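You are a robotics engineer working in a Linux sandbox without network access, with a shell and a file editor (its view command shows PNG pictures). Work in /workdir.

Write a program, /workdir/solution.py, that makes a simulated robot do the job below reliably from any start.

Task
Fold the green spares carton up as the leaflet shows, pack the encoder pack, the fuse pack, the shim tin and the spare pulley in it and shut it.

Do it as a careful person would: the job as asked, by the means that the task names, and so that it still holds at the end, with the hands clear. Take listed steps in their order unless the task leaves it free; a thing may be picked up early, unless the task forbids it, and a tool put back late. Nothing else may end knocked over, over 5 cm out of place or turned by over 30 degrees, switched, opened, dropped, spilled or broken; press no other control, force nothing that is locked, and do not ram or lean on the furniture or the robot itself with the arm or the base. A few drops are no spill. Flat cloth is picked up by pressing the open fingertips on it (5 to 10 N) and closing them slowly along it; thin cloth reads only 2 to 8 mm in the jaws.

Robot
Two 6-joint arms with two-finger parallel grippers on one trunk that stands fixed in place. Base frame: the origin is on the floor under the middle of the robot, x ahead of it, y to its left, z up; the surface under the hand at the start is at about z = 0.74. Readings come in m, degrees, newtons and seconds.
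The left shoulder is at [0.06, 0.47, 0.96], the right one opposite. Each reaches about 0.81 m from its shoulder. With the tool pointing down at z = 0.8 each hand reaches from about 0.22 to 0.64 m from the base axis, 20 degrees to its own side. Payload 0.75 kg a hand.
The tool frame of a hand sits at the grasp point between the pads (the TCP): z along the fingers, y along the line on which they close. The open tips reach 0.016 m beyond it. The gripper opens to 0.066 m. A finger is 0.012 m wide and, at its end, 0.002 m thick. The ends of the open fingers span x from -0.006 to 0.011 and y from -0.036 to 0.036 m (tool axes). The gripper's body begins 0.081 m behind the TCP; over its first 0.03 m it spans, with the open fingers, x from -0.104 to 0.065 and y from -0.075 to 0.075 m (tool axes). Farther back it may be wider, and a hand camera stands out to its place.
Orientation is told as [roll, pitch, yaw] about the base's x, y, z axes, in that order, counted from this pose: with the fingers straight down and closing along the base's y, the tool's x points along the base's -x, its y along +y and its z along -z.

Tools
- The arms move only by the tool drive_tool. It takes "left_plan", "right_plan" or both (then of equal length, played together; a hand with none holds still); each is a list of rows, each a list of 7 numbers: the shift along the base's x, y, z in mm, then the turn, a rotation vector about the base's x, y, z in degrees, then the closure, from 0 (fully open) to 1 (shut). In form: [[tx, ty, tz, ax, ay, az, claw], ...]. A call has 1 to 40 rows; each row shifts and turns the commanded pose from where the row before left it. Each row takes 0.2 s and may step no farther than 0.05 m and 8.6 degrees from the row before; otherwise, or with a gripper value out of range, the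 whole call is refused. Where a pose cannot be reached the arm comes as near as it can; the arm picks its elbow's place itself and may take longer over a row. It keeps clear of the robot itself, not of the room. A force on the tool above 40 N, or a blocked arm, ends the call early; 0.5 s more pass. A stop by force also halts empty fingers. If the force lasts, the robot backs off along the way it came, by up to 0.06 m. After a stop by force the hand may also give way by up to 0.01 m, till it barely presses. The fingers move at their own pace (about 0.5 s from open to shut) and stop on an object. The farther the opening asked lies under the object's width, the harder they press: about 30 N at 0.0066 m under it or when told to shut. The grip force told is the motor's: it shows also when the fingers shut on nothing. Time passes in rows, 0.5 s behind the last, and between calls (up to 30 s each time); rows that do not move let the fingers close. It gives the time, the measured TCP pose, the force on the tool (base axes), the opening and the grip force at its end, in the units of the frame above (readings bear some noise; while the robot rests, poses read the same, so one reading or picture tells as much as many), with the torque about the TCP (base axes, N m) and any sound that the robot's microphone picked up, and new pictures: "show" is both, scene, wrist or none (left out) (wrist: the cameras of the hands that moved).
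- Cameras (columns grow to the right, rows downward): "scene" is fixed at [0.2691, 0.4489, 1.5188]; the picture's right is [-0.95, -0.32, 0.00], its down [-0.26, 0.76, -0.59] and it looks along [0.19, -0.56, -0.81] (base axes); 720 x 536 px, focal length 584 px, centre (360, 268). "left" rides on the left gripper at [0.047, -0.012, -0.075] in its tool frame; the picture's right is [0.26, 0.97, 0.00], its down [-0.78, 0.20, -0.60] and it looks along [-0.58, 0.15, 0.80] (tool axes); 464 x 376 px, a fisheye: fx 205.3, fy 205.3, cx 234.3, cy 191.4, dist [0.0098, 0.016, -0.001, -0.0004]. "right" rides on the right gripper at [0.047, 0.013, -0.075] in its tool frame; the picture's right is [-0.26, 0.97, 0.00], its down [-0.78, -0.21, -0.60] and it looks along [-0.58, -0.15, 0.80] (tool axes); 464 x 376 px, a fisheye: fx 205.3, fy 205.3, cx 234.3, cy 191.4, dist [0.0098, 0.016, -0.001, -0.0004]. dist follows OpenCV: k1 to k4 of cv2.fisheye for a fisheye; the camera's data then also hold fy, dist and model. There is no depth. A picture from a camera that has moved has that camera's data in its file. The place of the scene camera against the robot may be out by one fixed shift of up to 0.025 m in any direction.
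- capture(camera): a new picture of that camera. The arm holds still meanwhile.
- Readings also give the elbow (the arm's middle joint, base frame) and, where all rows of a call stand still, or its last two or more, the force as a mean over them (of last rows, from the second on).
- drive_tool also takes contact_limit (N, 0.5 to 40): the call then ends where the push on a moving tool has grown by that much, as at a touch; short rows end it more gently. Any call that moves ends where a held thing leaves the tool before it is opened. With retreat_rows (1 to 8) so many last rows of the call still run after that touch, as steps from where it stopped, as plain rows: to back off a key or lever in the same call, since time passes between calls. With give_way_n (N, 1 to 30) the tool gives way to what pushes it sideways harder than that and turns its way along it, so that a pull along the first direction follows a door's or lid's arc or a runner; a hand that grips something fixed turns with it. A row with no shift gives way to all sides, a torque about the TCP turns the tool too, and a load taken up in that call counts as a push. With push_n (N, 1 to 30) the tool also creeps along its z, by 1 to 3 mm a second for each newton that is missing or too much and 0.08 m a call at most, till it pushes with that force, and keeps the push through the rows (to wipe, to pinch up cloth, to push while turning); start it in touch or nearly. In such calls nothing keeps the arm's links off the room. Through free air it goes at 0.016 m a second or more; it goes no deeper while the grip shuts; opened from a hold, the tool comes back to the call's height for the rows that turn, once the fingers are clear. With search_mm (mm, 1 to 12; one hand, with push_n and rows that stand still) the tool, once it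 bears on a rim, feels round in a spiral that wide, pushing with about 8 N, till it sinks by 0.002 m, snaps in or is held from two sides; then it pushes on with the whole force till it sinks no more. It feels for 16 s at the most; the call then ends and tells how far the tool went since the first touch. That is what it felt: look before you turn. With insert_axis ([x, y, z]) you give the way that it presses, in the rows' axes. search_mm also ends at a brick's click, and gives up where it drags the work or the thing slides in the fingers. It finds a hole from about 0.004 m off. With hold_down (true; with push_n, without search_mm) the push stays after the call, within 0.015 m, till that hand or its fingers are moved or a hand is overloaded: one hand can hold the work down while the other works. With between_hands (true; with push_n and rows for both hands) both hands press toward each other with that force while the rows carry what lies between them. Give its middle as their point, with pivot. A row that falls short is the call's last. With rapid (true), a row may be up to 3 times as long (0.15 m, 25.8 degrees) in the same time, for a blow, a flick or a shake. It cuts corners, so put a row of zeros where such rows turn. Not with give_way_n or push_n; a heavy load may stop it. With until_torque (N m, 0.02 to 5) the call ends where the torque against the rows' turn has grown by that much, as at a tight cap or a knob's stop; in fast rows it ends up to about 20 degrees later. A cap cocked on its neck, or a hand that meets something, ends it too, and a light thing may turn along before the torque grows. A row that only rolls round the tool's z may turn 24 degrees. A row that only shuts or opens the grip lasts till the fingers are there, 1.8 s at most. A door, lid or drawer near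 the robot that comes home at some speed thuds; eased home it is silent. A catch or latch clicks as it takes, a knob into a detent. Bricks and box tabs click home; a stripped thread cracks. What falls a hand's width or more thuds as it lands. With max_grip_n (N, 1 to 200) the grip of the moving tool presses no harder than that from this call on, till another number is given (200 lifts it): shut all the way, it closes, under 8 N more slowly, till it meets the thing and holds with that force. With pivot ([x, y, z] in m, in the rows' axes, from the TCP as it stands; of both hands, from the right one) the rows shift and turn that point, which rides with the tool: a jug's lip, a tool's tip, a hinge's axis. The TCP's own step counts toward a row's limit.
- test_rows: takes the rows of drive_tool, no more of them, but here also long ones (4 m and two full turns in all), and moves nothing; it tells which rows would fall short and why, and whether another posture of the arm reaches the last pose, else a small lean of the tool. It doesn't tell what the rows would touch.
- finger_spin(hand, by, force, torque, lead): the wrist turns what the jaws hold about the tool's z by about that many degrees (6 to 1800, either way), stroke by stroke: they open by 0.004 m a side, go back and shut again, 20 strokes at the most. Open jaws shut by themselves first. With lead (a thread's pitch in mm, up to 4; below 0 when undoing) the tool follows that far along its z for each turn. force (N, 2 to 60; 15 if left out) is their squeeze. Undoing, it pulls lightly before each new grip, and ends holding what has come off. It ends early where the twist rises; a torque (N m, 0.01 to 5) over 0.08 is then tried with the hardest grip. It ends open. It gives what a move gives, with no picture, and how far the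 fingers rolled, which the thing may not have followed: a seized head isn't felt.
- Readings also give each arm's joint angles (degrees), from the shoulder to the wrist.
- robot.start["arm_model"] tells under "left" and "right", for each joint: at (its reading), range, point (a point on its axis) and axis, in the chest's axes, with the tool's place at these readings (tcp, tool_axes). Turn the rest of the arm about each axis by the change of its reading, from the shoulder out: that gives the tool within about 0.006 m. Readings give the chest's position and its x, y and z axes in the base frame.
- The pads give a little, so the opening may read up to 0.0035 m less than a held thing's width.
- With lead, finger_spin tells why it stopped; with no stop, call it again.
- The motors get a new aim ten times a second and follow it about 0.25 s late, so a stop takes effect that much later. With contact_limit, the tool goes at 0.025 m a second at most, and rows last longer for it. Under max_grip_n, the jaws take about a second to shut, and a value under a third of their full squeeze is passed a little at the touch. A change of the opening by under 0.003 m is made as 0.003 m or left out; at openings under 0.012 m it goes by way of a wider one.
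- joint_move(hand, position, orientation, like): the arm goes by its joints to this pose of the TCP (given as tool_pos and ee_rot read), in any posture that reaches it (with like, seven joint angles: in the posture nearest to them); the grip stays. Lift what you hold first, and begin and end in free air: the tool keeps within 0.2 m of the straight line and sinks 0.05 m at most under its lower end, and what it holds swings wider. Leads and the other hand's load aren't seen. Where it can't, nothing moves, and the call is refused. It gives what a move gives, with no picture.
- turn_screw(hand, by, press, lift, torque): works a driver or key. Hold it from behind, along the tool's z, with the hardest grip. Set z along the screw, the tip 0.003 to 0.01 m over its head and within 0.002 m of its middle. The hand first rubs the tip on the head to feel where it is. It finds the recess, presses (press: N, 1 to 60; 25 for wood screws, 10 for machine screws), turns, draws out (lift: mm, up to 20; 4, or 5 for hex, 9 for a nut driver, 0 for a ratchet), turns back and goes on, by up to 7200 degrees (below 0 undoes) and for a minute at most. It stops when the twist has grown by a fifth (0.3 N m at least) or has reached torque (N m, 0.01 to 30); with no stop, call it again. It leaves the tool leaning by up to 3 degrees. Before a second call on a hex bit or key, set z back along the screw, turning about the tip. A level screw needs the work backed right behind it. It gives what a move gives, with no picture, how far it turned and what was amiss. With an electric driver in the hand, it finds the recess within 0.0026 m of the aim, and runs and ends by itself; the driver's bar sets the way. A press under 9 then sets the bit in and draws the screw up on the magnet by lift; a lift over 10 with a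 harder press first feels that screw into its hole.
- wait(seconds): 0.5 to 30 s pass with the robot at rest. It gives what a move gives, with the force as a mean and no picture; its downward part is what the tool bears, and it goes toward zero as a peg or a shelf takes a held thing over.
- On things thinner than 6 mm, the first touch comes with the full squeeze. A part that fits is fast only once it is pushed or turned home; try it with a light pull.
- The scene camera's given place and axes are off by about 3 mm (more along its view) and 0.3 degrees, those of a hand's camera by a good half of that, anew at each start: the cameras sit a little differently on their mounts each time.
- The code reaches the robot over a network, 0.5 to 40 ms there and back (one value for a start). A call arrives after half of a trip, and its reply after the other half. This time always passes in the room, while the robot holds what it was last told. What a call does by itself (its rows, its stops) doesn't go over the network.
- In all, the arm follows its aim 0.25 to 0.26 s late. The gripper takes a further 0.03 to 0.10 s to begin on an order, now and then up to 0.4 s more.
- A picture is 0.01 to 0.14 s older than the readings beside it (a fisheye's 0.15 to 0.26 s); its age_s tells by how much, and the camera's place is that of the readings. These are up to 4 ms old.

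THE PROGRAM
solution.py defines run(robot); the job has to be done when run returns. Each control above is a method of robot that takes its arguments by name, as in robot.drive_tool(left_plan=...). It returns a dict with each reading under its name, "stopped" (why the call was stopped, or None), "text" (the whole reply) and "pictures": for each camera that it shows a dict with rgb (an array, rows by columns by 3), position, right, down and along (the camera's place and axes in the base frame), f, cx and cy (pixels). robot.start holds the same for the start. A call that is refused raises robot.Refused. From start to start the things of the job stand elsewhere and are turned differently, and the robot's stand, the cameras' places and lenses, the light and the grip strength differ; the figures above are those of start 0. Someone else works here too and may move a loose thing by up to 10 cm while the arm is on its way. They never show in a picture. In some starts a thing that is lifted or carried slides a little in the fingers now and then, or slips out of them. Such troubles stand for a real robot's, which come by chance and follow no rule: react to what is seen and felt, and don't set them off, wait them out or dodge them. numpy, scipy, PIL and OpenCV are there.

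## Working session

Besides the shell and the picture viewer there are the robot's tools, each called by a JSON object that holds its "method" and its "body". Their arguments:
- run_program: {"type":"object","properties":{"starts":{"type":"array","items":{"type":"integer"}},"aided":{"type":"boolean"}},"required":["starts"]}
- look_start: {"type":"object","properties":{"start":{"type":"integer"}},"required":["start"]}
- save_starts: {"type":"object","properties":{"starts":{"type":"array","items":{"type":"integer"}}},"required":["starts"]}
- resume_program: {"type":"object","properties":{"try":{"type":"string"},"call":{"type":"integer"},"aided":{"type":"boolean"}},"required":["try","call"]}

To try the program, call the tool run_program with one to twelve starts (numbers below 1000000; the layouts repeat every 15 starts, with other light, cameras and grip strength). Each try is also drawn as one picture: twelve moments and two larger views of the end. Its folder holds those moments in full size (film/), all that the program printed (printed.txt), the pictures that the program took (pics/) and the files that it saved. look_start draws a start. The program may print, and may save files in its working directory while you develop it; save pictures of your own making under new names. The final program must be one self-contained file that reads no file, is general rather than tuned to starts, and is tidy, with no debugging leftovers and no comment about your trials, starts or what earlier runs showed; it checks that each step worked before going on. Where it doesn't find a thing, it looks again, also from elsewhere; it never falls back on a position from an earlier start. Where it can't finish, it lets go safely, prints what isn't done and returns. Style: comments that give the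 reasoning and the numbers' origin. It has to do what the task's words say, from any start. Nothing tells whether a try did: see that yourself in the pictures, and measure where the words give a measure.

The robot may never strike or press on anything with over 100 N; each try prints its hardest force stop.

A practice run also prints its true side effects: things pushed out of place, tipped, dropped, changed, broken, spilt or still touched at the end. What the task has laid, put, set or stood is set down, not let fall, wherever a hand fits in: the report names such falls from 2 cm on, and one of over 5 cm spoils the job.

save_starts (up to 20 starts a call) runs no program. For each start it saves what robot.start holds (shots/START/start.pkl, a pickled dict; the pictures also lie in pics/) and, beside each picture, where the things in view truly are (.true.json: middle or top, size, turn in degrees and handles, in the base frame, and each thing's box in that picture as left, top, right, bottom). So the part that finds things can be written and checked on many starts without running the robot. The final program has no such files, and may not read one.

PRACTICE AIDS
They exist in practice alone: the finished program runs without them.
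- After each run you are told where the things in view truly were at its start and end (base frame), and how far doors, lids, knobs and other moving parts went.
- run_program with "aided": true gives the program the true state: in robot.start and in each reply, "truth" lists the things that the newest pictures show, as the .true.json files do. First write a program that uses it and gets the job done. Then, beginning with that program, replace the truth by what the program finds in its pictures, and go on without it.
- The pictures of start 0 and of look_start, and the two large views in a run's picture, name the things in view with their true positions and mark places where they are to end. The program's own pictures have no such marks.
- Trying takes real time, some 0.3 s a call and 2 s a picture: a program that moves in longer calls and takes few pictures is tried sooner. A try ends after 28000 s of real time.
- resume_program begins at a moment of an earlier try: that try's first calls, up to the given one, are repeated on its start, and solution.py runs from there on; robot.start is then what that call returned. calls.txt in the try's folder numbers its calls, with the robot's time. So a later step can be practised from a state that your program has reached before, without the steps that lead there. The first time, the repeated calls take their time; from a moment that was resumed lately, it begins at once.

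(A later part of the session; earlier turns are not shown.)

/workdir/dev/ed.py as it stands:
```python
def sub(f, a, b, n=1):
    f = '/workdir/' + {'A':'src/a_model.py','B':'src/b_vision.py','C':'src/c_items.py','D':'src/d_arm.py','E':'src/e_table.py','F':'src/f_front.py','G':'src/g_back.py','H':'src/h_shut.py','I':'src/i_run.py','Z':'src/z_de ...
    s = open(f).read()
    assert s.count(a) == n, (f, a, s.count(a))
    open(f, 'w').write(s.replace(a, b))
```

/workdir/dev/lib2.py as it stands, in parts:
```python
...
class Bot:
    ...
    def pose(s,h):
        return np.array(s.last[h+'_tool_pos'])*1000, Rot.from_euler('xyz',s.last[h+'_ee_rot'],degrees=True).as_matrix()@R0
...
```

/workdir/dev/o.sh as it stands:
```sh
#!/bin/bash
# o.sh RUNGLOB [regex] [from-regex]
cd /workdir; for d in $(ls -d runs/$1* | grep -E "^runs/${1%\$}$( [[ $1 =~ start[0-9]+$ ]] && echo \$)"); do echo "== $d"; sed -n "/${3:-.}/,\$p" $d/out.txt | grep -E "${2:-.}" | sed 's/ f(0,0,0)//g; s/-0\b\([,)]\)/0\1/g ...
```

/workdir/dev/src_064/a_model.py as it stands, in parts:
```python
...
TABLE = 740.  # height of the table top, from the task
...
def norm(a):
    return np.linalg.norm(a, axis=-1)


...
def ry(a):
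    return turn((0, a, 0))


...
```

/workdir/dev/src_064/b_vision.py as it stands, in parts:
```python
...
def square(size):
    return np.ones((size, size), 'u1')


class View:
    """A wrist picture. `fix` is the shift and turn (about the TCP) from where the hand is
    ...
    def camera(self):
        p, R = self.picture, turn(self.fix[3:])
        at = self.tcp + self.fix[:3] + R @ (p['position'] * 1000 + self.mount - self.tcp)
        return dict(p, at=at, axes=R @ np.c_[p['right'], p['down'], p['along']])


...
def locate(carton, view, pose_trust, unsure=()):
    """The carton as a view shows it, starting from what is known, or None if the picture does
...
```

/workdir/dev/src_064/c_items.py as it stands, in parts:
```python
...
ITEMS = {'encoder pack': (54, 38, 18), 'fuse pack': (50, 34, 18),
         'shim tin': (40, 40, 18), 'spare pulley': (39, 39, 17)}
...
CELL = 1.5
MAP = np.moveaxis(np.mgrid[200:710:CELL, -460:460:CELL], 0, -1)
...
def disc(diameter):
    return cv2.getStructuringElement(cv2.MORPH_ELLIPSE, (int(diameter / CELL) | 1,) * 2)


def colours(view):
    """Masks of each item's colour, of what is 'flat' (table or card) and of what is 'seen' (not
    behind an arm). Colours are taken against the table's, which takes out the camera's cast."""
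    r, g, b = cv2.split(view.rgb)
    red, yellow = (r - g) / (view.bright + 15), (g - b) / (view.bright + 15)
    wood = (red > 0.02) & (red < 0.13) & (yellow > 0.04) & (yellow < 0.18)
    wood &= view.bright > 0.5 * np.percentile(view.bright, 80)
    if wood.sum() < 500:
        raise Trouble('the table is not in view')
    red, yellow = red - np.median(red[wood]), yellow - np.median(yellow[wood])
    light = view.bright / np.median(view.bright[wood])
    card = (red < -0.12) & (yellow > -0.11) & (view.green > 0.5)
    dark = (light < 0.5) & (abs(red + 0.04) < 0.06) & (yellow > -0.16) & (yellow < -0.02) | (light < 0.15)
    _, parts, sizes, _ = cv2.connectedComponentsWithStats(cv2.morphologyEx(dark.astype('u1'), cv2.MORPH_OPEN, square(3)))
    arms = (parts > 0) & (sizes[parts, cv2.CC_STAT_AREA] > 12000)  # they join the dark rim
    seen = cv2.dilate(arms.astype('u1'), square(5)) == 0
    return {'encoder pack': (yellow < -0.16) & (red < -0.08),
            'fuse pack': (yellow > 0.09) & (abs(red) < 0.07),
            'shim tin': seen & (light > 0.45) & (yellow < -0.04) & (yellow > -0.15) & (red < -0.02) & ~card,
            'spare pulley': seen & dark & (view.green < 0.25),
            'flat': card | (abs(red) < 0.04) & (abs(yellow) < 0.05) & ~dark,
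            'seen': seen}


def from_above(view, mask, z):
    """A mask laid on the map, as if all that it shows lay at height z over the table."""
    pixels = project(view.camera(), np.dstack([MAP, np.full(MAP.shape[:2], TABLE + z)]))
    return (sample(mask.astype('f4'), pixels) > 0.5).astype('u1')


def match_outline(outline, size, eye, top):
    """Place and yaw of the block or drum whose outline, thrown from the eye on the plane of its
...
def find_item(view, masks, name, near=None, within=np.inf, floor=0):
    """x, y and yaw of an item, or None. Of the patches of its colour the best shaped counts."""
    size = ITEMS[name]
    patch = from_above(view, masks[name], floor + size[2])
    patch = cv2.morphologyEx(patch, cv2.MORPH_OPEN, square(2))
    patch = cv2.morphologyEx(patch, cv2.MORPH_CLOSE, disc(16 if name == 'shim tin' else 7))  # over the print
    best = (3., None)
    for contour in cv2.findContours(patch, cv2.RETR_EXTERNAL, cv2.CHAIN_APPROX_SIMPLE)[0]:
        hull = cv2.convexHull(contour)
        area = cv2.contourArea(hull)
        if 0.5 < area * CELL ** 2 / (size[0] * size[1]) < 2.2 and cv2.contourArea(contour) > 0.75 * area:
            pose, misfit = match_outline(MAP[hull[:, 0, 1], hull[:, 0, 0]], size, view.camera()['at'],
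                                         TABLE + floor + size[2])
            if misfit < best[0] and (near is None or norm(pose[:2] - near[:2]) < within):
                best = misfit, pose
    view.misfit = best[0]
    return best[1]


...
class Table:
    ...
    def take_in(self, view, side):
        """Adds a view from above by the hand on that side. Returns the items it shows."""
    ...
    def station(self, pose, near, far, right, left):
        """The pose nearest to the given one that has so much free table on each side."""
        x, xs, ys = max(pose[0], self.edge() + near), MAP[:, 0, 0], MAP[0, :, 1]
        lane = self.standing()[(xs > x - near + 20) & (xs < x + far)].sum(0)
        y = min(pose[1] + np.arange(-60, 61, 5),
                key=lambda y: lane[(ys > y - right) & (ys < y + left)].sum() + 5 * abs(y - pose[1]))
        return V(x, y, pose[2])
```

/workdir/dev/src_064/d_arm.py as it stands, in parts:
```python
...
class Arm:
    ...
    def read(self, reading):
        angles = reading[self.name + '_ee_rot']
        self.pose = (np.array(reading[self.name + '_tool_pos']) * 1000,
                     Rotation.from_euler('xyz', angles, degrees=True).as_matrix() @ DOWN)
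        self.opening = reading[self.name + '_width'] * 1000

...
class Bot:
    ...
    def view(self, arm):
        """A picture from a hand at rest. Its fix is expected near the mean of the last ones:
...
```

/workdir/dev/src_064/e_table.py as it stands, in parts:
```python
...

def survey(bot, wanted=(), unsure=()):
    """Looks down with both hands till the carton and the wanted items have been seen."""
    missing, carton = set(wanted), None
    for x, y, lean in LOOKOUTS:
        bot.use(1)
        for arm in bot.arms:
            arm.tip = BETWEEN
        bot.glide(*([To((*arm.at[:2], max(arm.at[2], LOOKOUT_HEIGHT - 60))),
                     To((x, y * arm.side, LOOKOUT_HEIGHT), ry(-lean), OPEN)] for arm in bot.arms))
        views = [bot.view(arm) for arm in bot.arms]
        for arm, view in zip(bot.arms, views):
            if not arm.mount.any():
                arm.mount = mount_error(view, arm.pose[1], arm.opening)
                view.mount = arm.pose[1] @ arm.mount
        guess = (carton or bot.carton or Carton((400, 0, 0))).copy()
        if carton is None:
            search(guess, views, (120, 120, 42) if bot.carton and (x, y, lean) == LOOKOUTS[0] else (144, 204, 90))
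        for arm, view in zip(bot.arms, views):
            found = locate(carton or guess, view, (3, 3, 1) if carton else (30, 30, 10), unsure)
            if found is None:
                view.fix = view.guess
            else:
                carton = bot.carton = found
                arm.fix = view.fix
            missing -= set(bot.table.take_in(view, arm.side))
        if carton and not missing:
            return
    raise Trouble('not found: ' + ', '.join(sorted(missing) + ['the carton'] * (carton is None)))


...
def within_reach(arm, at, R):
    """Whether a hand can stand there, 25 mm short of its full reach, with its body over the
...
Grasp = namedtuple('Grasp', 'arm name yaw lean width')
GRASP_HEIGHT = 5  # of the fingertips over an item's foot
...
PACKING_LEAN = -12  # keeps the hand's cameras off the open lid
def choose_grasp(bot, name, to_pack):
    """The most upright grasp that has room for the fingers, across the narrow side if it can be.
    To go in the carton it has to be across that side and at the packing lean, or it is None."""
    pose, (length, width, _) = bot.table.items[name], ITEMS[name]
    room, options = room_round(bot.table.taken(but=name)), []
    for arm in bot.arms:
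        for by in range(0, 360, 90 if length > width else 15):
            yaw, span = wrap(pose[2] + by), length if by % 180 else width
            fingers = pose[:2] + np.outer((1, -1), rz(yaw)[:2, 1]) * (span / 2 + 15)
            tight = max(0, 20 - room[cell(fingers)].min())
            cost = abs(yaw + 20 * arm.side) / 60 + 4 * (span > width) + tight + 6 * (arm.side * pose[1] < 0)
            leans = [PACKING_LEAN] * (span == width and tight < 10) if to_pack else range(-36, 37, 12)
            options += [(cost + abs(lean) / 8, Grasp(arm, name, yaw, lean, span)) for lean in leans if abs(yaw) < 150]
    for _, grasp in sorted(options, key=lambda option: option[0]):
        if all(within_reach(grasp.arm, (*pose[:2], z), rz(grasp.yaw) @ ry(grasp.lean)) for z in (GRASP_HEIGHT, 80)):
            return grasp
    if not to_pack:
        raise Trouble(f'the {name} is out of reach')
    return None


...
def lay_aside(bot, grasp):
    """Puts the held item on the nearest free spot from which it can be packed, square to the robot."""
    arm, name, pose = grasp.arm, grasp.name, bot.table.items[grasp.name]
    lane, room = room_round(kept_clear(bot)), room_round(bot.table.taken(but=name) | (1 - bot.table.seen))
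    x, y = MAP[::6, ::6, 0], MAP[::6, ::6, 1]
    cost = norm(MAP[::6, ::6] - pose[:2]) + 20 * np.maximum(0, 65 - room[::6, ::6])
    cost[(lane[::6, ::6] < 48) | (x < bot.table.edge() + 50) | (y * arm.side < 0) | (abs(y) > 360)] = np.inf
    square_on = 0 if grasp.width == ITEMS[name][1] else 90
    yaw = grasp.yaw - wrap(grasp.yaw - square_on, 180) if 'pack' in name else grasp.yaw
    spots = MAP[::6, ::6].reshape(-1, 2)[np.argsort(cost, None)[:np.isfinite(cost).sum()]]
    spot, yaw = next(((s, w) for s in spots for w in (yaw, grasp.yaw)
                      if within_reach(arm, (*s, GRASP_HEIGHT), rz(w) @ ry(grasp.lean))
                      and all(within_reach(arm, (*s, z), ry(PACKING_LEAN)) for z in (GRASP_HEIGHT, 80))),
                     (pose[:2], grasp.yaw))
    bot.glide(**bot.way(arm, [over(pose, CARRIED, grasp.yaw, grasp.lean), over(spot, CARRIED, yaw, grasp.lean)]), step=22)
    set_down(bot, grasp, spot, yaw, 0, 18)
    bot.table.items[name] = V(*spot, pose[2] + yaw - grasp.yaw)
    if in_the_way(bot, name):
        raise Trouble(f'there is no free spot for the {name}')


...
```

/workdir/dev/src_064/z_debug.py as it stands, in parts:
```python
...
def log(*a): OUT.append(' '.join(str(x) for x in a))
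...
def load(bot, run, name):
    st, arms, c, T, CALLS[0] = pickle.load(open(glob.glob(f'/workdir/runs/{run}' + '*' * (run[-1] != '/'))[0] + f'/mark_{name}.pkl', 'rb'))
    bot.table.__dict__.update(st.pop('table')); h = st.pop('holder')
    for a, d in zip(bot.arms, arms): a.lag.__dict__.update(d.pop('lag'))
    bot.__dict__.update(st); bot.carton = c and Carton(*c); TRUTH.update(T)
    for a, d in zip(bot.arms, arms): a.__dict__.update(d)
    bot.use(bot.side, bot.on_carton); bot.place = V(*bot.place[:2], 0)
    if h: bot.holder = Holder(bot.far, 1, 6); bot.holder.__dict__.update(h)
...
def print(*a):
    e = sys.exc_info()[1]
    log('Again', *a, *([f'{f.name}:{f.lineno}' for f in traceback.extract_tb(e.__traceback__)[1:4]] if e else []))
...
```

```bash
cd /workdir; W=190 dev/o.sh 064_start4 "." "MARK back" | head -60
```

```text
== runs/064_start4
MARK back call 457 t 806.8
[809] let_go:1249 R(-59,-2,22) e(-0.1,-0.7,-3.0) F(2,-3,-5) w30/0 
[810] let_go:1250 R(-58,-12,86) e(0.1,-1.3,-4.0) F(0,0,-5) w30/0 
[812] work_from:1264 L(311,-14,149) e(-1.5,-2.3,-1.2) F(-3,-9,-3) w66/0 R(-88,-13,151) e(-0.3,-1.3,1.0) F(4,-8,-2) w66/0 
[815] grip_front:1587 R(-56,-8,69) e(1.8,2.0,2.4) F(0,-1,4) w36/0 
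   >> #63 grip_front:1587 r m0.82 fix(-1.5,-4.8,1.2,0.6,0.8,0.1) true (386,-96,90) est (-0.9,-0.4,-0.4)  lbe=92 rbe=88 wt=86 bw=47 llw=100 rlw=97 lf=68
[816] grip_front:1588 R(-57,-8,54) e(0.6,-0.5,-0.0) F(1,-1,3) w36/0 
[819] grip_front:1589 R(-58,0,17) e(0.3,-0.1,-0.5) F(-1,0,6) w8/20 
[825] carry:1603 R(94,97,20) e(-2.1,-2.0,2.4) f(0,0,-4) F(-9,4,12) w8/20 
[827] let_go:1249 R(-58,0,26) e(-0.4,-0.3,-2.7) F(0,1,-6) w30/0 
[828] let_go:1250 R(-59,-8,91) e(-1.2,1.6,0.9) F(4,7,-4) w30/0 
   >> #64 bring:1617 r m0.77 fix(-1.4,-4.6,0.1,-1.0,0.8,-0.2) true (352,-1,1) est (-3.3,-0.6,-0.5)  lbe=92 rbe=88 wt=86 iw=93 bw=46 llw=100 rlw=97 lf=68
[832] bring:1618 R(43,-184,152) e(-2.1,-0.4,1.7) F(7,4,-3) w66/0 
[836] pick_up:1109 L(623,252,62) e(1.4,-0.9,2.2) F(-2,1,2) w66/0 
[838] pick_up:1122 L(620,268,28) e(0.9,-1.3,0.9) F(-5,1,2) w60/0 
[839] pick_up:1123 L(619,269,7) e(-0.5,0.4,1.5) F(-13,3,3) w60/0 
[842] pick_up:1126 L(621,268,7) e(1.8,-0.5,1.6) F(1,-1,2) w37/7 
[842] lay_aside:1184 L(621,268,7) e(1.8,-0.5,1.6) F(1,-1,2) w37/7 
Again Trying to pack the encoder pack: the left arm cannot reach pack:1780 put_in:1791 lay_aside:1184
[843] clear_hands:1932 L(620,269,7) e(-1.4,0.9,-0.0) F(-7,2,-1) w37/7 R(392,-186,153) e(-0.1,0.1,0.1) F(2,1,0) w66/0 
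[845] put_back:1922 L(618,270,61) e(-1.5,1.5,-2.0) F(-4,1,-1) w37/7 
[846] set_down:1144 L(619,270,30) e(-0.0,1.2,1.0) F(-6,1,4) w37/7 
[848] set_down:1148 L(621,269,7) e(1.8,0.5,2.5) f(0,0,-2) F(-7,2,6) w37/8 
[849] set_down:1151 L(621,268,6) e(1.5,-0.4,1.9) F(-14,3,3) w55/0 
[850] set_down:1153 L(619,273,29) e(-0.9,-0.6,-1.4) F(3,-1,-6) w55/0 
[853] clear_hands:1939 L(619,288,100) e(0.9,0.1,2.1) F(14,-3,-2) w66/0 
[856] clear_hands:1939 R(393,-222,213) e(0.9,-0.5,0.2) F(1,1,-4) w66/0 
[860] survey:1019 L(352,188,243) e(1.6,-2.1,3.0) F(8,-7,0) w66/0 R(351,-190,239) e(0.7,-0.2,-1.1) F(-5,-5,-2) w66/0 
[863] work_from:1264 L(50,215,148) e(-1.4,-2.4,-1.6) F(1,-1,2) w66/0 R(52,-184,149) e(4.1,-1.3,-0.5) F(1,1,4) w66/0 
[867] pick_up:1109 L(624,260,63) e(0.5,1.5,3.4) F(0,0,3) w66/0 
[868] pick_up:1122 L(623,265,28) e(-0.8,-0.1,1.3) F(2,-1,3) w60/0 
[870] pick_up:1123 L(623,266,5) e(-0.3,0.4,0.3) F(-12,2,4) w60/0 
[872] pick_up:1126 L(626,265,6) e(3.0,-0.3,0.6) F(1,0,3) w37/7 
[876] lay_aside:1184 L(625,268,44) e(-0.4,-1.1,-1.1) F(12,-5,-5) w37/7 
[878] set_down:1144 L(626,269,30) e(-0.1,-0.4,0.6) F(-2,1,2) w37/7 
[880] set_down:1148 L(627,268,6) e(0.8,-0.9,2.2) f(0,0,-2) F(-12,5,8) w37/7 
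[881] set_down:1151 L(626,263,7) e(0.5,-6.3,2.6) F(-10,3,4) w55/0 
[882] set_down:1153 L(616,262,30) e(0.0,-1.1,0.3) F(11,-5,-6) w55/0 
[884] pick_up:1109 L(625,267,63) e(0.2,-1.7,3.0) F(-1,0,2) w66/0 
[886] pick_up:1122 L(625,269,27) e(-1.0,-1.9,-0.3) F(-4,1,3) w60/0 
[887] pick_up:1122 L(626,270,27) e(0.1,-1.0,-0.3) F(4,-1,-1) w60/0 
[888] pick_up:1123 L(627,271,7) e(1.0,-0.0,2.5) F(1,0,2) w60/0 
[891] pick_up:1126 L(627,272,5) e(0.3,0.3,-0.1) F(3,-2,4) w37/7 
[893] put_in:1794 L(625,272,43) e(-1.3,0.6,-1.5) F(4,-1,-6) w37/7 
[897] put_in:1797 L(1,164,64) e(-0.2,-0.9,0.6) F(0,-2,-6) w37/7 
[898] put_in:1799 L(-13,45,60) e(-4.5,-0.6,-2.9) F(-4,8,2) w37/7 
   >> #70 put_in:1799 l m0.79 fix(-1.1,0.3,1.9,0.3,1.0,1.2) true (352,-1,1) est (-5.6,-3.6,-1.8)  lbe=92 rbe=88 wt=86 iw=93 bw=46 llw=100 rlw=97 lf=68
[900] set_down:1144 L(-6,45,32) e(2.5,-0.7,0.2) F(-4,6,2) w37/7 
[901] set_down:1144 L(-6,46,32) e(2.2,0.2,0.4) F(1,0,0) w37/7 
[902] set_down:1144 L(-7,46,32) e(1.1,0.3,0.3) F(1,-1,-2) w37/7 
[904] set_down:1148 L(-9,48,7) e(-0.3,1.7,-0.4) f(0,0,-2) F(-3,5,8) w37/8 
[905] set_down:1151 L(-9,46,7) e(-0.4,0.3,-0.4) F(-1,2,2) w43/0 
[906] set_down:1153 L(-13,46,32) e(1.2,-0.6,0.4) F(5,-9,-6) w43/0 
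[908] put_in:1801 L(-15,-1,81) e(-1.1,-1.1,0.9) F(-5,10,1) w66/0 
   >> #71 put_in:1802 l m0.90 fix(-0.8,-0.7,-0.2,0.5,1.0,0.9) true (351,0,1) est (-4.1,-4.1,-1.8)  lbe=92 rbe=88 wt=86 iw=93 bw=46 llw=100 rlw=97 lf=68
MARK penc call 515 t 909.3
[912] work_from:1264 L(47,220,151) e(2.4,0.1,0.6) F(8,-4,-3) w66/0 R(51,-180,151) e(0.3,0.6,1.2) F(7,3,-2) w66/0 
[914] pick_up:1109 R(319,-232,59) e(-0.2,-0.6,-1.3) F(1,1,3) w66/0 
[915] pick_up:1122 R(325,-227,26) e(0.1,-0.7,-1.2) F(-4,-3,3) w56/0 
```

```bash
cd /workdir; grep -n "put_in:1802" runs/064_start4/out.txt | cut -c1-60; python3 - <<'E'
import sys,pickle,glob
exec(''.join(open(f).read() for f in sorted(glob.glob('/workdir/src/[a-c]_*.py'))))
ims=[]
for run,i,name in (('064_start12',90,'spare pulley'),('064_start12',96,'spare pulley'),('064_start4',77,'shim tin')):
    L=pickle.load(open(f'/workdir/runs/{run}/log.pkl','rb')); p=L[i]; print(p['tag'])
    v=View(p['pic'],p['tcp'],p['mount'],p['fix']); m=colours(v)
    im=(255*(p['pic']['rgb']/255)**.7).astype('u1'); k=np.dstack([m[name]*255,m['seen']*100,m['flat']*100]).astype('u1')
    print(find_item(v,m,name,None,100,3),v.misfit)
    ims.append(np.vstack([im,k]))
cv2.imwrite('/tmp/m.png',np.hstack(ims)[...,::-1])
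E
```

```text
491:   >> #71 put_in:1802 l m0.90 fix(-0.8,-0.7,-0.2,0.5,1.0
507:   >> #74 put_in:1802 r m0.90 fix(-0.1,-4.2,-1.5,-1.1,1.
523:   >> #77 put_in:1802 r m0.91 fix(-0.4,-3.9,-1.4,-1.1,0.
547:   >> #82 put_in:1802 l m0.88 fix(-0.7,-0.3,0.2,0.5,0.8,
put_in:1802
None 3.0
put_in:1802
None 3.0
put_in:1802
None 3.0
```

View /tmp/m.png

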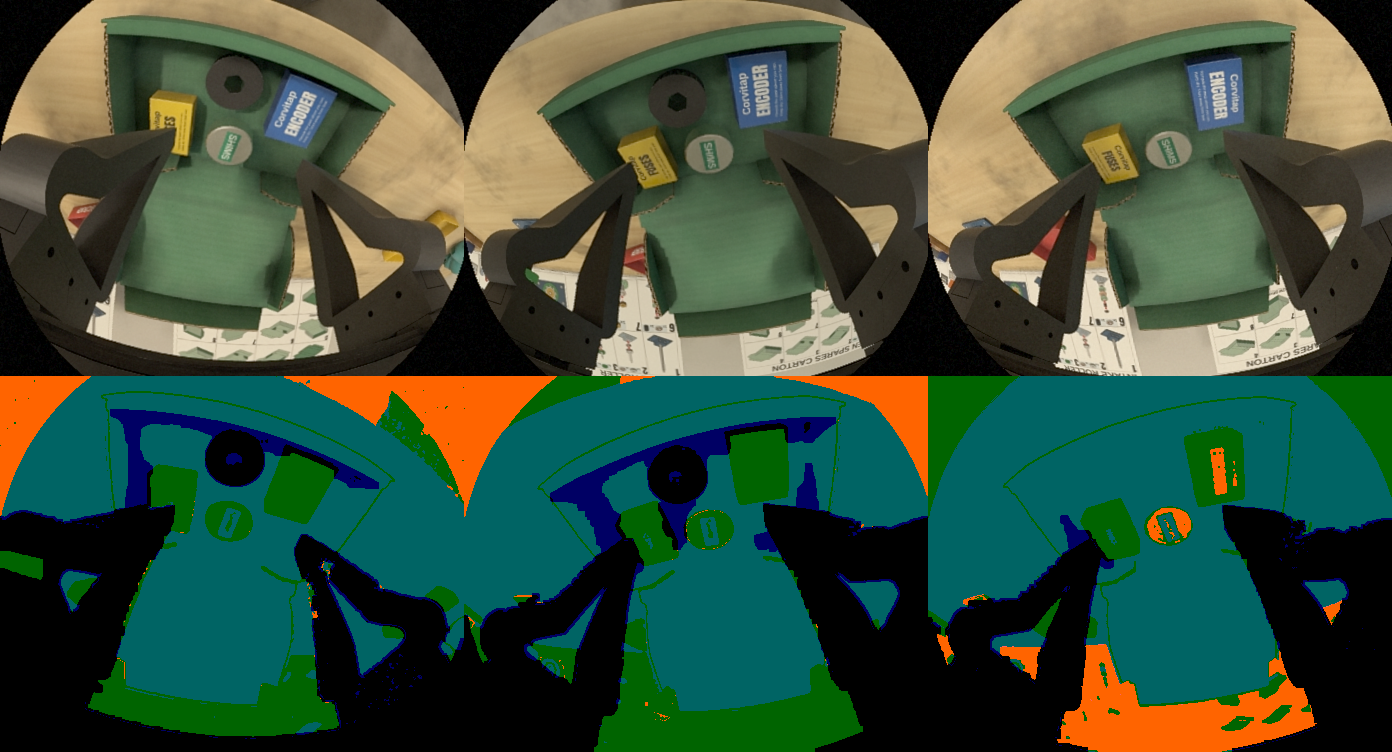

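```bash
cd /workdir; python3 - <<'E'
import sys,pickle,glob
exec(''.join(open(f).read() for f in sorted(glob.glob('/workdir/src/[a-c]_*.py'))))
np.set_printoptions(precision=1,suppress=True)
for run,i,name in (('064_start12',90,'shim tin'),('064_start12',96,'shim tin'),('064_start4',77,'shim tin'),('064_start4',82,'shim tin')):
    L=pickle.load(open(f'/workdir/runs/{run}/log.pkl','rb')); p=L[i]
    v=View(p['pic'],p['tcp'],p['mount'],p['fix']); m=colours(v); size=ITEMS[name]
    patch = from_above(v, m[name], 3 + size[2])
    patch = cv2.morphologyEx(patch, cv2.MORPH_OPEN, square(2))
    patch = cv2.morphologyEx(patch, cv2.MORPH_CLOSE, disc(16))
    for contour in cv2.findContours(patch, cv2.RETR_EXTERNAL, cv2.CHAIN_APPROX_SIMPLE)[0]:
        hull = cv2.convexHull(contour); area = cv2.contourArea(hull)
        if area>50: print(run,i,round(area*CELL**2/1600,2),round(cv2.contourArea(contour)/area,2),match_outline(MAP[hull[:, 0, 1], hull[:, 0, 0]], size, v.camera()['at'],TABLE+21))
    rgb=v.rgb; r,g,b=cv2.split(rgb)
    red, yellow = (r - g) / (v.bright + 15), (g - b) / (v.bright + 15)
    wood = (red > 0.02) & (red < 0.13) & (yellow > 0.04) & (yellow < 0.18)
    wood &= v.bright > 0.5 * np.percentile(v.bright, 80)
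    red, yellow = red - np.median(red[wood]), yellow - np.median(yellow[wood]); light=v.bright/np.median(v.bright[wood])
    c={90:(228,145),96:(245,151),77:(238,150)}.get(i)
    if c:
        for dx in range(8,26,2): x,y=c[0]+dx,c[1]; print('   ',dx,np.round([red[y,x]*100,yellow[y,x]*100,light[y,x]*100,v.green[y,x]*100]))
E
```

```text
064_start12 90 2.4 0.93 (array([708.8, 287.1,   0. ]), np.float64(9.869441463868927))
064_start12 90 5.81 0.94 (array([ 571.5, -363.2,    0. ]), np.float64(25.448072719229646))
064_start12 90 0.66 0.93 (array([381.6,   1. ,   0. ]), np.float64(2.8243569032498677))
064_start12 90 0.3 0.72 (array([332.3,  42.6,   0. ]), np.float64(5.0587961151355385))
064_start12 90 1.6 0.87 (array([246.8, 142.2,   0. ]), np.float64(22.699907726290267))
    8 [-22.   1.  47. 118.]
    10 [-10.  -4.  68.  12.]
    12 [ -6.  -5.  73. -20.]
    14 [ -6.  -5.  73. -23.]
    16 [ -6.  -4.  73. -23.]
    18 [ -6.  -4.  74. -21.]
    20 [ -6.  -5.  75. -20.]
    22 [-8. -5. 72. -5.]
    24 [-14.  -3.  41.  45.]
064_start12 96 1.81 0.94 (array([ 705.7, -251.1,    0. ]), np.float64(6.895359150464742))
064_start12 96 2.39 0.93 (array([ 700.1, -442.2,    0. ]), np.float64(8.959120693305264))
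064_start12 96 1.04 0.85 (array([698.4, 383. ,   0. ]), np.float64(5.3055722237619865))
064_start12 96 0.27 0.86 (array([ 471.2, -388.5,    0. ]), np.float64(10.070864935885156))
064_start12 96 0.71 0.96 (array([375.7, -87.5,   0. ]), np.float64(2.56406990667008))
064_start12 96 0.3 0.73 (array([318.6, -51.2,   0. ]), np.float64(4.833310952711658))
064_start12 96 0.5 0.94 (array([ 252.2, -181.6,    0. ]), np.float64(10.597681573305305))
    8 [-9. -4. 64. 13.]
    10 [ -6.  -5.  68. -12.]
    12 [ -6.  -5.  67. -15.]
    14 [ -6.  -5.  66. -14.]
    16 [ -6.  -5.  66. -13.]
    18 [ -6.  -5.  67. -13.]
    20 [ -6.  -5.  69. -12.]
    22 [-7. -5. 68. -5.]
    24 [-12.  -3.  43.  33.]
064_start4 77 1.97 0.91 (array([697.3, 325.3,   0. ]), np.float64(4.387076512753912))
064_start4 77 4.0 0.93 (array([ 684.2, -242.3,    0. ]), np.float64(12.152234468051867))
064_start4 77 3.8 0.91 (array([ 662.5, -442.4,    0. ]), np.float64(12.298757438970386))
064_start4 77 0.7 0.47 (array([ 417.7, -358.6,    0. ]), np.float64(8.001640491003908))
064_start4 77 0.63 0.8 (array([381.4,   1.4,   0. ]), np.float64(3.154022801244246))
064_start4 77 0.3 0.81 (array([340.4,  51.6,   0. ]), np.float64(4.576431185299923))
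    8 [-25.   3.  34. 139.]
    10 [-11.  -3.  59.  26.]
    12 [ -6.  -5.  71. -14.]
    14 [ -6.  -5.  70. -20.]
    16 [ -5.  -4.  69. -22.]
    18 [ -5.  -4.  69. -21.]
    20 [ -6.  -4.  72. -19.]
    22 [ -6.  -5.  72. -20.]
    24 [-7. -5. 67. -7.]
064_start4 82 2.13 0.92 (array([704.8, 237.8,   0. ]), np.float64(6.890406133914778))
064_start4 82 4.74 0.95 (array([ 672.2, -331.6,    0. ]), np.float64(13.958878760211192))
064_start4 82 3.38 0.96 (array([ 617.6, -443.5,    0. ]), np.float64(9.703437559524934))
064_start4 82 0.7 0.95 (array([382.4,  -3.6,   0. ]), np.float64(2.4220606984675443))
064_start4 82 0.18 0.92 (array([341.1,  46.5,   0. ]), np.float64(6.384229539187795))
```

```bash
cd /workdir; python3 - <<'E'
exec(open('/workdir/dev/ed.py').read())
sub('C',"""(yellow < -0.02) | (light < 0.15)
""","""(yellow < -0.02) | (light < 0.15)
    dark &= view.green < 0.5  # not the shade in the carton
""")
E
cat > dev/itemev.py <<'E'
# item finding against the truth over logged pictures: itemev.py glob
import sys,pickle,glob,collections
exec(''.join(open(f).read() for f in sorted(glob.glob('/workdir/src/[a-c]_*.py'))).replace('best = (3., None)','best = (9., None)'))
np.set_printoptions(precision=1,suppress=True)
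S=collections.defaultdict(list)
for d in sorted(sum((glob.glob(f'/workdir/runs/{g}*') for g in sys.argv[1:]),[])):
    try: L=pickle.load(open(d+'/log.pkl','rb'))
    except Exception: continue
    for i,p in enumerate(L):
        k=p['tag'].split(':')[0]
        if k not in ('put_in','pick_up','survey') or p.get('fix') is None or p['width']<60: continue
        v=View(p['pic'],p['tcp'],p['mount'],p['fix']); m=colours(v)
        for t in p['truth']:
            n=[n for n in ITEMS if n in t['name']]
            if not n: continue
            n=n[0]; c=np.array(t['centre'])*1000
            if norm(c[:2]-p['tcp'][:2])>{'put_in':70,'pick_up':40,'survey':260}[k]: continue
            inside=k=='put_in'
            s=find_item(v,m,n,c,25,3*inside); mf=v.misfit
            S[k,n].append((mf,d.split('/')[-1],i))
for k,a in sorted(S.items()):
    x=np.array([b[0] for b in a]); print(k,len(a),np.percentile(x,[10,50,80,90]),[(round(b[0],1),b[1],b[2]) for b in sorted(a)[::-1][:4]])
E
python3 dev/itemev.py 06 059 058 057
```

```text
('pick_up', 'encoder pack') 17 [0.7 0.9 1.4 1.4] [(np.float64(1.5), '064_start1', 2), (np.float64(1.5), '062_start1', 2), (np.float64(1.4), '058_start13', 18), (np.float64(1.4), '064_start13', 60)]
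('pick_up', 'fuse pack') 17 [0.6 0.8 1.  1.1] [(np.float64(1.3), '062_start0', 3), (np.float64(1.1), '064_start4', 72), (np.float64(1.1), '064_start0', 3), (np.float64(1.0), '058_start13', 21)]
('pick_up', 'shim tin') 17 [1.  1.2 1.4 1.6] [(np.float64(1.7), '064_start4', 75), (np.float64(1.6), '058_start13', 24), (np.float64(1.5), '064_start13', 66), (np.float64(1.4), '064_start0', 69)]
('pick_up', 'spare pulley') 12 [0.5 0.7 0.9 1.1] [(np.float64(1.2), '064_start12', 93), (np.float64(1.1), '064_start12', 88), (np.float64(0.9), '064_start0', 5), (np.float64(0.9), '064_start13', 69)]
('put_in', 'encoder pack') 17 [0.6 0.8 0.9 0.9] [(np.float64(1.1), '064_start12', 84), (np.float64(1.0), '064_start12', 87), (np.float64(0.9), '064_start12', 96), (np.float64(0.9), '064_start4', 71)]
('put_in', 'fuse pack') 7 [0.8 2.6 3.  3.1] [(np.float64(3.4), '064_start12', 90), (np.float64(3.0), '064_start13', 71), (np.float64(2.8), '064_start0', 74), (np.float64(2.6), '064_start4', 82)]
('put_in', 'shim tin') 9 [2.3 2.6 2.9 3. ] [(np.float64(3.2), '064_start4', 77), (np.float64(2.9), '064_start12', 87), (np.float64(2.8), '064_start12', 90), (np.float64(2.6), '064_start0', 71)]
('put_in', 'spare pulley') 5 [0.6 0.7 0.7 0.8] [(np.float64(0.9), '064_start12', 96), (np.float64(0.7), '064_start13', 71), (np.float64(0.7), '064_start12', 90), (np.float64(0.6), '064_start4', 82)]
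('survey', 'encoder pack') 93 [1.1 1.8 3.3 3.5] [(9.0, '064_start13', 100), (9.0, '064_start13', 90), (9.0, '064_start13', 89), (9.0, '064_start13', 83)]
('survey', 'fuse pack') 98 [0.9 1.1 1.4 9. ] [(9.0, '064_start6', 1), (9.0, '064_start13', 90), (9.0, '064_start13', 83), (9.0, '064_start13', 3)]
('survey', 'shim tin') 102 [0.7 1.8 2.5 9. ] [(9.0, '064_start13', 101), (9.0, '064_start13', 100), (9.0, '064_start13', 90), (9.0, '064_start13', 89)]
('survey', 'spare pulley') 81 [1.  1.5 2.4 2.7] [(9.0, '064_start6', 0), (9.0, '064_start13', 90), (9.0, '064_start13', 89), (9.0, '064_start13', 83)]
```

```bash
cd /workdir; python3 - <<'E'
exec(open('/workdir/dev/ed.py').read())
sub('C',"    best = (3., None)\n","    best = (5. if floor else 3., None)  # in the carton, shade and fingers cut into the outline\n")
sub('E',"""            leans = [PACKING_LEAN] * (span == width and tight < 10) if to_pack else range(-36, 37, 12)
            options += [(cost + abs(lean) / 8, Grasp(arm, name, yaw, lean, span)) for lean in leans if abs(yaw) < 150]
""","""            if abs(yaw) < 150 and (not to_pack or span == width and tight < 10):
                options += [(cost + abs(lean) / 8, Grasp(arm, name, yaw, lean, span))
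                            for lean in ([PACKING_LEAN] if to_pack else range(-36, 37, 12))]
""")
sub('E',"""all(within_reach(arm, (*s, z), ry(PACKING_LEAN)) for z in (GRASP_HEIGHT, 80))),""",
"""all(within_reach(arm, (s[0] + off, s[1], z), ry(PACKING_LEAN))
                              for off in (-8, 20) for z in (GRASP_HEIGHT, 80))),""")
sub('E',"""def survey(bot,""","""def anchor(carton, views):
    \"\"\"A view only tells where the carton is from that hand, whose yaw may be 4 degrees out. The
    line between the two hands is known better, so all is moved to where they need least fixing.\"\"\"
    k = [0, 1, 5]
    levers = [np.array([[1, 0, -y], [0, 1, x], [0, 0, 1]])
              for x, y in (np.radians(view.tcp[:2] - carton.pose[:2]) for view in views)]
    by = np.linalg.lstsq(np.vstack([A / view.trust[k, None] for A, view in zip(levers, views)]),
                         np.concatenate([((view.guess - view.fix) / view.trust)[k] for view in views]), rcond=None)[0]
    carton.pose += by
    for A, view in zip(levers, views):
        view.fix[k] += A @ by


def survey(bot,""")
sub('E',"""        for arm, view in zip(bot.arms, views):
            found = locate(carton or guess, view, (3, 3, 1) if carton else (30, 30, 10), unsure)
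            if found is None:
                view.fix = view.guess
            else:
                carton = bot.carton = found
                arm.fix = view.fix
            missing -= set(bot.table.take_in(view, arm.side))
""","""        shown = []
        for view in views:
            found = locate(carton or guess, view, (3, 3, 1) if carton else (30, 30, 10), unsure)
            if found is None:
                view.fix = view.guess
            else:
                carton = bot.carton = found
                shown.append(view)
        if len(shown) == 2:
            anchor(carton, shown)
        for arm, view in zip(bot.arms, views):
            arm.fix = view.fix
            missing -= set(bot.table.take_in(view, arm.side))
""")
sub('C',"+ 5 * abs(y - pose[1])","+ 2 * abs(y - pose[1])")
E
W=200 dev/o.sh 064_start1$ "roll_inner|press_tabs|Again" "MARK front" | head -42; W=200 dev/o.sh 064_start0 "roll_inner|press_tabs|Again" "MARK front" | sed -n 7,32p
```

```text
[419] roll_inner_wall:1520 R(-93,58,81) e(9.3,2.2,-0.2) f(3,0,0) F(1,-7,-3) w56/0 L(51,-26,6) e(-0.1,-0.4,-0.1) f(-1,0,-15) F(2,1,15) w66/0 
[420] roll_inner_wall:1520 R(-81,58,82) e(8.8,1.8,0.2) f(3,1,0) F(-7,10,2) w56/0 L(51,-26,6) e(-0.1,-0.4,-0.2) f(-2,0,-15) F(0,1,15) w66/0 
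[421] roll_inner_wall:1520 R(-71,58,77) e(2.5,1.8,-0.3) f(2,1,-2) F(-7,11,4) w56/0 L(51,-26,6) e(-0.1,-0.4,-0.2) f(-1,-1,-15) F(-3,-1,14) w66/0 
[421] roll_inner_wall:1520 R(-63,57,70) e(0.0,1.5,-0.5) f(1,1,-3) F(-5,8,5) w56/0 L(51,-26,6) e(-0.1,-0.3,-0.2) f(0,0,-15) F(-7,-2,16) w66/0 
[422] roll_inner_wall:1520 R(-56,56,58) e(-0.7,0.1,-1.1) f(-1,0,-5) F(-2,5,5) w56/0 L(51,-26,6) e(-0.1,-0.4,-0.2) f(0,0,-15) F(4,2,15) w66/0 
[423] roll_inner_wall:1520 R(-54,56,48) e(-1.4,0.5,0.7) f(-2,0,-5) F(-2,5,7) w56/0 L(51,-26,6) e(-0.1,-0.3,-0.1) f(1,0,-15) F(-3,0,15) w66/0 
[424] roll_inner_wall:1520 R(-56,56,37) e(-2.6,0.5,-0.5) f(-2,-1,-8) F(3,-2,8) w56/1 L(51,-26,6) e(-0.1,-0.3,-0.1) f(1,0,-15) F(-1,1,16) w66/0 
[424] roll_inner_wall:1520 R(-61,56,28) e(-5.6,0.4,-3.9) f(-3,-2,-8) F(2,-1,6) w56/1 L(51,-26,6) e(-0.1,-0.4,-0.2) f(1,1,-15) F(5,3,16) w66/0 
[425] roll_inner_wall:1521 R(-41,59,27) e(-0.7,3.3,-1.2) f(2,0,-4) F(-6,9,4) w45/2 L(51,-26,6) e(-0.1,-0.3,-0.2) f(-1,0,-15) F(8,5,15) w66/0 
[426] roll_inner_wall:1521 R(-44,56,22) e(0.1,0.4,2.0) f(2,0,-3) F(-4,2,7) w39/4 L(52,-26,6) e(0.2,-0.6,-0.1) f(-1,0,-15) F(2,2,16) w66/0 
[427] roll_inner_wall:1521 R(-44,55,16) e(0.0,0.0,0.0) F(2,-6,1) w38/2 L(52,-26,7) e(0.0,0.0,0.0) F(3,1,0) w66/0 STOP stopped in row 1 (right hand): the held thing left the tool; the commanded pose is
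[429] roll_inner_wall:1521 R(-44,56,9) e(-0.1,0.3,-5.3) f(2,0,-5) F(1,-7,3) w39/3 L(52,-26,6) e(0.0,-0.6,-0.2) f(-1,0,-15) F(6,3,17) w66/0 
[430] roll_inner_wall:1521 R(-44,56,9) e(0.1,0.3,-0.4) f(2,0,1) F(-3,3,3) w39/4 L(52,-26,6) e(0.0,-0.7,-0.2) f(-1,0,-15) F(7,3,18) w66/0 
[432] roll_inner_wall:1521 R(-45,55,8) e(0.0,0.0,0.0) F(0,-3,2) w37/4 L(52,-26,7) e(0.0,0.0,0.0) F(2,1,0) w66/1 STOP stopped in row 1 (right hand): the held thing left the tool; the commanded pose is 
[433] roll_inner_wall:1521 R(-44,55,8) e(0.8,-0.4,2.5) f(2,0,3) F(-5,5,5) w37/4 L(53,-27,7) e(0.6,-0.4,-0.2) f(-1,0,-15) F(6,4,16) w65/0 
[435] roll_inner_wall:1524 R(-57,54,8) e(1.4,-1.5,3.4) f(0,0,4) F(2,-4,-7) w8/29 
[442] press_tabs_home:1536 L(-56,-62,79) e(-0.2,-1.8,-1.4) F(9,6,-4) w66/0 
   >> #36 press_tabs_home:1536 l m0.91 fix(-0.9,0.8,0.9,-0.6,0.3,0.1) true (399,11,-10) est (1.0,2.1,2.6) tilt 1 lbe=-43 rbe=-45 wt=73 iw=108
[443] press_tabs_home:1537 L(-56,-60,54) e(-0.1,-0.4,-1.5) F(2,1,4) w0/23 
[446] press_tabs_home:1538 L(-56,-60,47) e(0.4,-0.4,1.4) f(0,0,-26) F(2,1,34) w0/24 
[447] press_tabs_home:1539 R(-57,55,9) e(0.3,-1.5,4.4) F(-1,1,0) w20/0 heard: click, click 
[449] press_tabs_home:1541 L(-57,-60,54) e(-1.2,0.3,-1.6) F(0,-1,-6) w0/24 
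[451] press_tabs_home:1542 R(-58,56,77) e(-0.7,1.3,-2.8) F(0,-1,-4) w20/0 L(-58,-90,96) e(-1.9,-0.2,-3.6) F(7,5,-4) w66/0 
   >> #37 press_tabs_home:1546 r m0.81 fix(3.0,-0.9,1.7,2.1,1.3,-1.2) true (398,11,-10) est (5.3,-1.8,1.8)  lbe=-43 rbe=-45 iw=87ls: cannot access 'runs/064_start1$*': No such file or directory
```

```bash
cd /workdir; W=150 dev/o.sh 064_start1 "roll_inner|press_tabs|Again" "MARK front" | sed -n 8,34p | sed -E 's/ L\(5.*//'; W=260 dev/o.sh 064_start1 ">>" "MARK front" | sed -n 4,12p | sed -E 's/ fix\([^)]*\)//'
```

```text
[398] roll_inner_wall:1520 R(-73,58,79) e(1.6,2.2,1.4) f(3,0,-3) F(-7,9,4) w55/0 L(61,-21,7) e(-0.2,-0.9,-0.3) f(-1,1,-15) F(4,3,15) w66/0 
[399] roll_inner_wall:1520 R(-61,58,70) e(2.2,2.3,-0.0) f(2,-1,-6) F(-5,7,6) w56/0 L(61,-21,7) e(-0.1,-0.9,-0.3) f(0,2,-15) F(3,0,14) w66/0 
[400] roll_inner_wall:1520 R(-54,57,57) e(2.0,1.9,-2.3) f(0,-2,-8) F(-4,6,6) w56/0 L(61,-21,7) e(-0.2,-0.9,-0.3) f(1,3,-15) F(2,-2,14) w66/0 
[400] roll_inner_wall:1520 R(-52,57,47) e(0.8,1.5,-0.7) f(-1,-2,-8) F(0,1,8) w56/0 L(61,-21,6) e(-0.1,-1.0,-0.4) f(2,3,-15) F(1,0,14) w66/0 
[401] roll_inner_wall:1520 R(-56,57,34) e(-2.7,1.6,-3.8) f(-2,-2,-9) F(3,2,8) w56/0 L(61,-21,7) e(-0.1,-0.8,-0.2) f(3,4,-15) F(0,0,13) w66/0 
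[402] roll_inner_wall:1520 R(-61,55,28) e(-4.8,0.0,-3.4) f(-3,-3,-7) F(3,2,6) w56/0 L(61,-21,7) e(-0.1,-0.8,-0.2) f(4,5,-15) F(-3,-3,14) w66/0 
[403] roll_inner_wall:1521 R(-40,56,29) e(0.7,0.8,0.9) f(2,0,-3) F(-8,8,5) w44/1 L(61,-20,7) e(-0.4,-0.4,-0.2) f(2,4,-15) F(3,0,11) w66/0 
[404] roll_inner_wall:1521 R(-41,56,20) e(3.4,0.6,0.3) f(2,0,-4) F(-3,0,3) w48/1 L(61,-21,7) e(0.1,-0.9,-0.2) f(2,4,-15) F(-5,-5,13) w66/0 
[405] roll_inner_wall:1521 R(-45,56,11) e(-1.3,0.7,-3.0) f(2,0,-4) F(-3,1,3) w38/1 L(61,-21,6) e(0.3,-0.8,-0.3) f(3,5,-15) F(2,-1,13) w66/0 
[406] roll_inner_wall:1521 R(-44,56,9) e(-0.6,0.8,0.2) f(2,0,0) F(-7,7,4) w38/2 L(61,-21,6) e(0.4,-0.9,-0.3) f(3,5,-15) F(-2,-4,15) w66/0 
[407] roll_inner_wall:1521 R(-44,55,9) e(0.2,-0.7,2.7) f(2,0,1) F(-5,3,5) w36/2 L(62,-20,7) e(0.5,-0.6,0.1) f(3,5,-15) F(-1,-4,13) w66/0 
[409] roll_inner_wall:1524 R(-59,55,5) e(-0.3,-1.4,-0.4) f(0,0,2) F(5,-9,-6) w25/32 
[416] press_tabs_home:1536 L(-56,-60,80) e(-0.1,-0.2,-0.4) F(7,6,-4) w66/0 !!NEAR {'hands': 5}
   >> #33 press_tabs_home:1536 l m0.83 fix(-3.6,-1.5,-0.8,-0.9,-1.1,-1.1) true (399,13,-1) est (-7.5,-3.3,-0.4)  ls=92 rs=80~90 lfe=89 rfe=84~90 lbe=-
[417] press_tabs_home:1537 L(-63,-57,55) e(-6.8,3.0,0.2) F(-8,-5,3) w0/25 
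[418] press_tabs_home:1537 L(-59,-58,55) e(-2.6,1.7,-0.1) F(-7,-5,4) w0/25 
[419] press_tabs_home:1537 L(-57,-58,55) e(-1.2,2.2,0.5) F(-2,1,2) w0/25 
[422] press_tabs_home:1538 L(-70,-80,15) e(-13.8,-19.8,-31.2) f(0,0,-26) F(-3,-1,2) w0/25 
[424] press_tabs_home:1539 R(-54,48,21) e(5.4,-6.6,16.0) F(-1,2,3) w20/1 
[426] press_tabs_home:1541 L(-64,-88,21) e(1.7,-3.7,-2.4) F(3,3,-5) w0/25 
[428] press_tabs_home:1542 R(-55,48,90) e(-0.5,0.0,-1.1) F(1,-1,-5) w20/1 L(-55,-93,98) e(1.3,-3.2,-1.7) F(-1,0,-6) w66/0 
Again Trying to roll the inner wall in and lock it: the tabs have not clicked lock_front:1552 press_tabs_home:1545
Again Trying to roll the inner wall in and lock it: the carton does not look as expected lock_front:1550 square_sides:1491 approach:954
[483] roll_inner_wall:1517 R(-140,56,94) e(-0.1,-0.3,3.3) F(-3,7,2) w24/0 
   >> #42 roll_inner_wall:1517 r m0.67 fix(2.3,-2.8,3.3,-0.3,1.0,0.9) true (414,-5,-11) est (-6.4,2.6,0.3)  ls=92 rs=92 lfe=88 rfe=88 lbe=-44 rbe=-35 
[484] roll_inner_wall:1518 R(-139,56,62) e(0.7,-0.3,1.1) F(0,-1,3) w24/0 
[486] roll_inner_wall:1519 R(-93,57,80) e(6.5,1.1,0.7) f(2,0,0) F(-3,9,0) w24/0 
   >> #31 hold:1235 l m0.78 true (392,9,-2) est (0.2,-4.0,0.4)  ls=92 rs=92 lfe=88~81 rfe=88~84 lbe=-45 rbe=-41 fw=49
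   >> #32 roll_inner_wall:1517 r m0.84 true (392,8,-2) est (-1.0,2.0,-0.2)  ls=92 rs=92 lfe=88~81 rfe=88 lbe=-45 rbe=-41 fw=49
   >> #33 press_tabs_home:1536 l m0.83 true (399,13,-1) est (-7.5,-3.3,-0.4)  ls=92 rs=80~90 lfe=89 rfe=84~90 lbe=-44 rbe=-38 fw=69~90 wt=17~75 iw=36~105
   >> #36 square_sides:1491 r m0.49 true (410,-5,-10) est (4.5,7.6,-0.3)  ls=92 rs=80~90 lfe=88 rfe=80~90 lbe=-44 rbe=-35~-40 fw=51~56 wt=24~101 iw=22~90
   >> #39 square_sides:1491 r m0.63 true (410,-5,-10) est (-3.3,-4.9,-1.1)  ls=92 rs=80~88 lfe=88 rfe=80~90 lbe=-44 rbe=-35~-41 fw=51~59 wt=24~106 iw=22~90
   >> #40 square_sides:1491 l m0.77 true (410,-5,-10) est (-3.3,-4.7,-1.1)  ls=92 rs=80~87 lfe=88~92 rfe=80~90 lbe=-44 rbe=-35~-41 fw=51~56 wt=24~107 iw=22~91
   >> #41 hold:1235 l m0.59 true (413,-4,-11) est (-2.2,-3.2,0.2)  ls=92 rs=92 lfe=88 rfe=88 lbe=-44 rbe=-35~-41 fw=51~56 wt=24~107 iw=22~91
   >> #42 roll_inner_wall:1517 r m0.67 true (414,-5,-11) est (-6.4,2.6,0.3)  ls=92 rs=92 lfe=88 rfe=88 lbe=-44 rbe=-35 fw=51~56 wt=24~107 iw=22~91
   >> #43 press_tabs_home:1536 l m0.82 true (416,-4,-10) est (-11.9,-0.8,0.5) tilt 1 ls=92 rs=92 lfe=89 rfe=89 lbe=-44 rbe=-35 fw=64~90 wt=17~75 iw=60~105
```

```bash
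cd /workdir; grep -h "roll_inner_wall" runs/06*/out.txt | grep -E "w[0-9]+/(2[0-9]|3[0-9])" | grep -v " L(.*R(" | cut -c1-110 | head -20
```

```text
[426] roll_inner_wall:1511 R(-43,54,6) e(1.9,-1.1,0.3) f(2,0,-3) F(-2,-2,12) w35/30 L(67,-19,7) e(1.6,-0.4,-0.
[428] roll_inner_wall:1514 R(-56,55,7) e(0.9,-1.5,2.0) f(0,0,-1) F(5,-7,1) w8/33 
[526] roll_inner_wall:1514 R(-55,56,5) e(1.2,-0.2,-0.3) f(0,0,3) F(6,-9,-8) w8/20 
[435] roll_inner_wall:1524 R(-57,54,8) e(1.4,-1.5,3.4) f(0,0,4) F(2,-4,-7) w8/29 
[409] roll_inner_wall:1524 R(-59,55,5) e(-0.3,-1.4,-0.4) f(0,0,2) F(5,-9,-6) w25/32 
[498] roll_inner_wall:1524 R(-56,54,6) e(0.4,-2.0,0.6) f(0,0,1) F(4,-10,-6) w24/32 
[402] roll_inner_wall:1524 R(-56,56,6) e(1.6,0.0,1.3) f(0,0,-0) F(5,-8,-6) w8/23 
[397] roll_inner_wall:1524 R(-56,57,5) e(1.2,0.5,0.0) f(0,0,1) F(8,-15,-7) w8/26 
```

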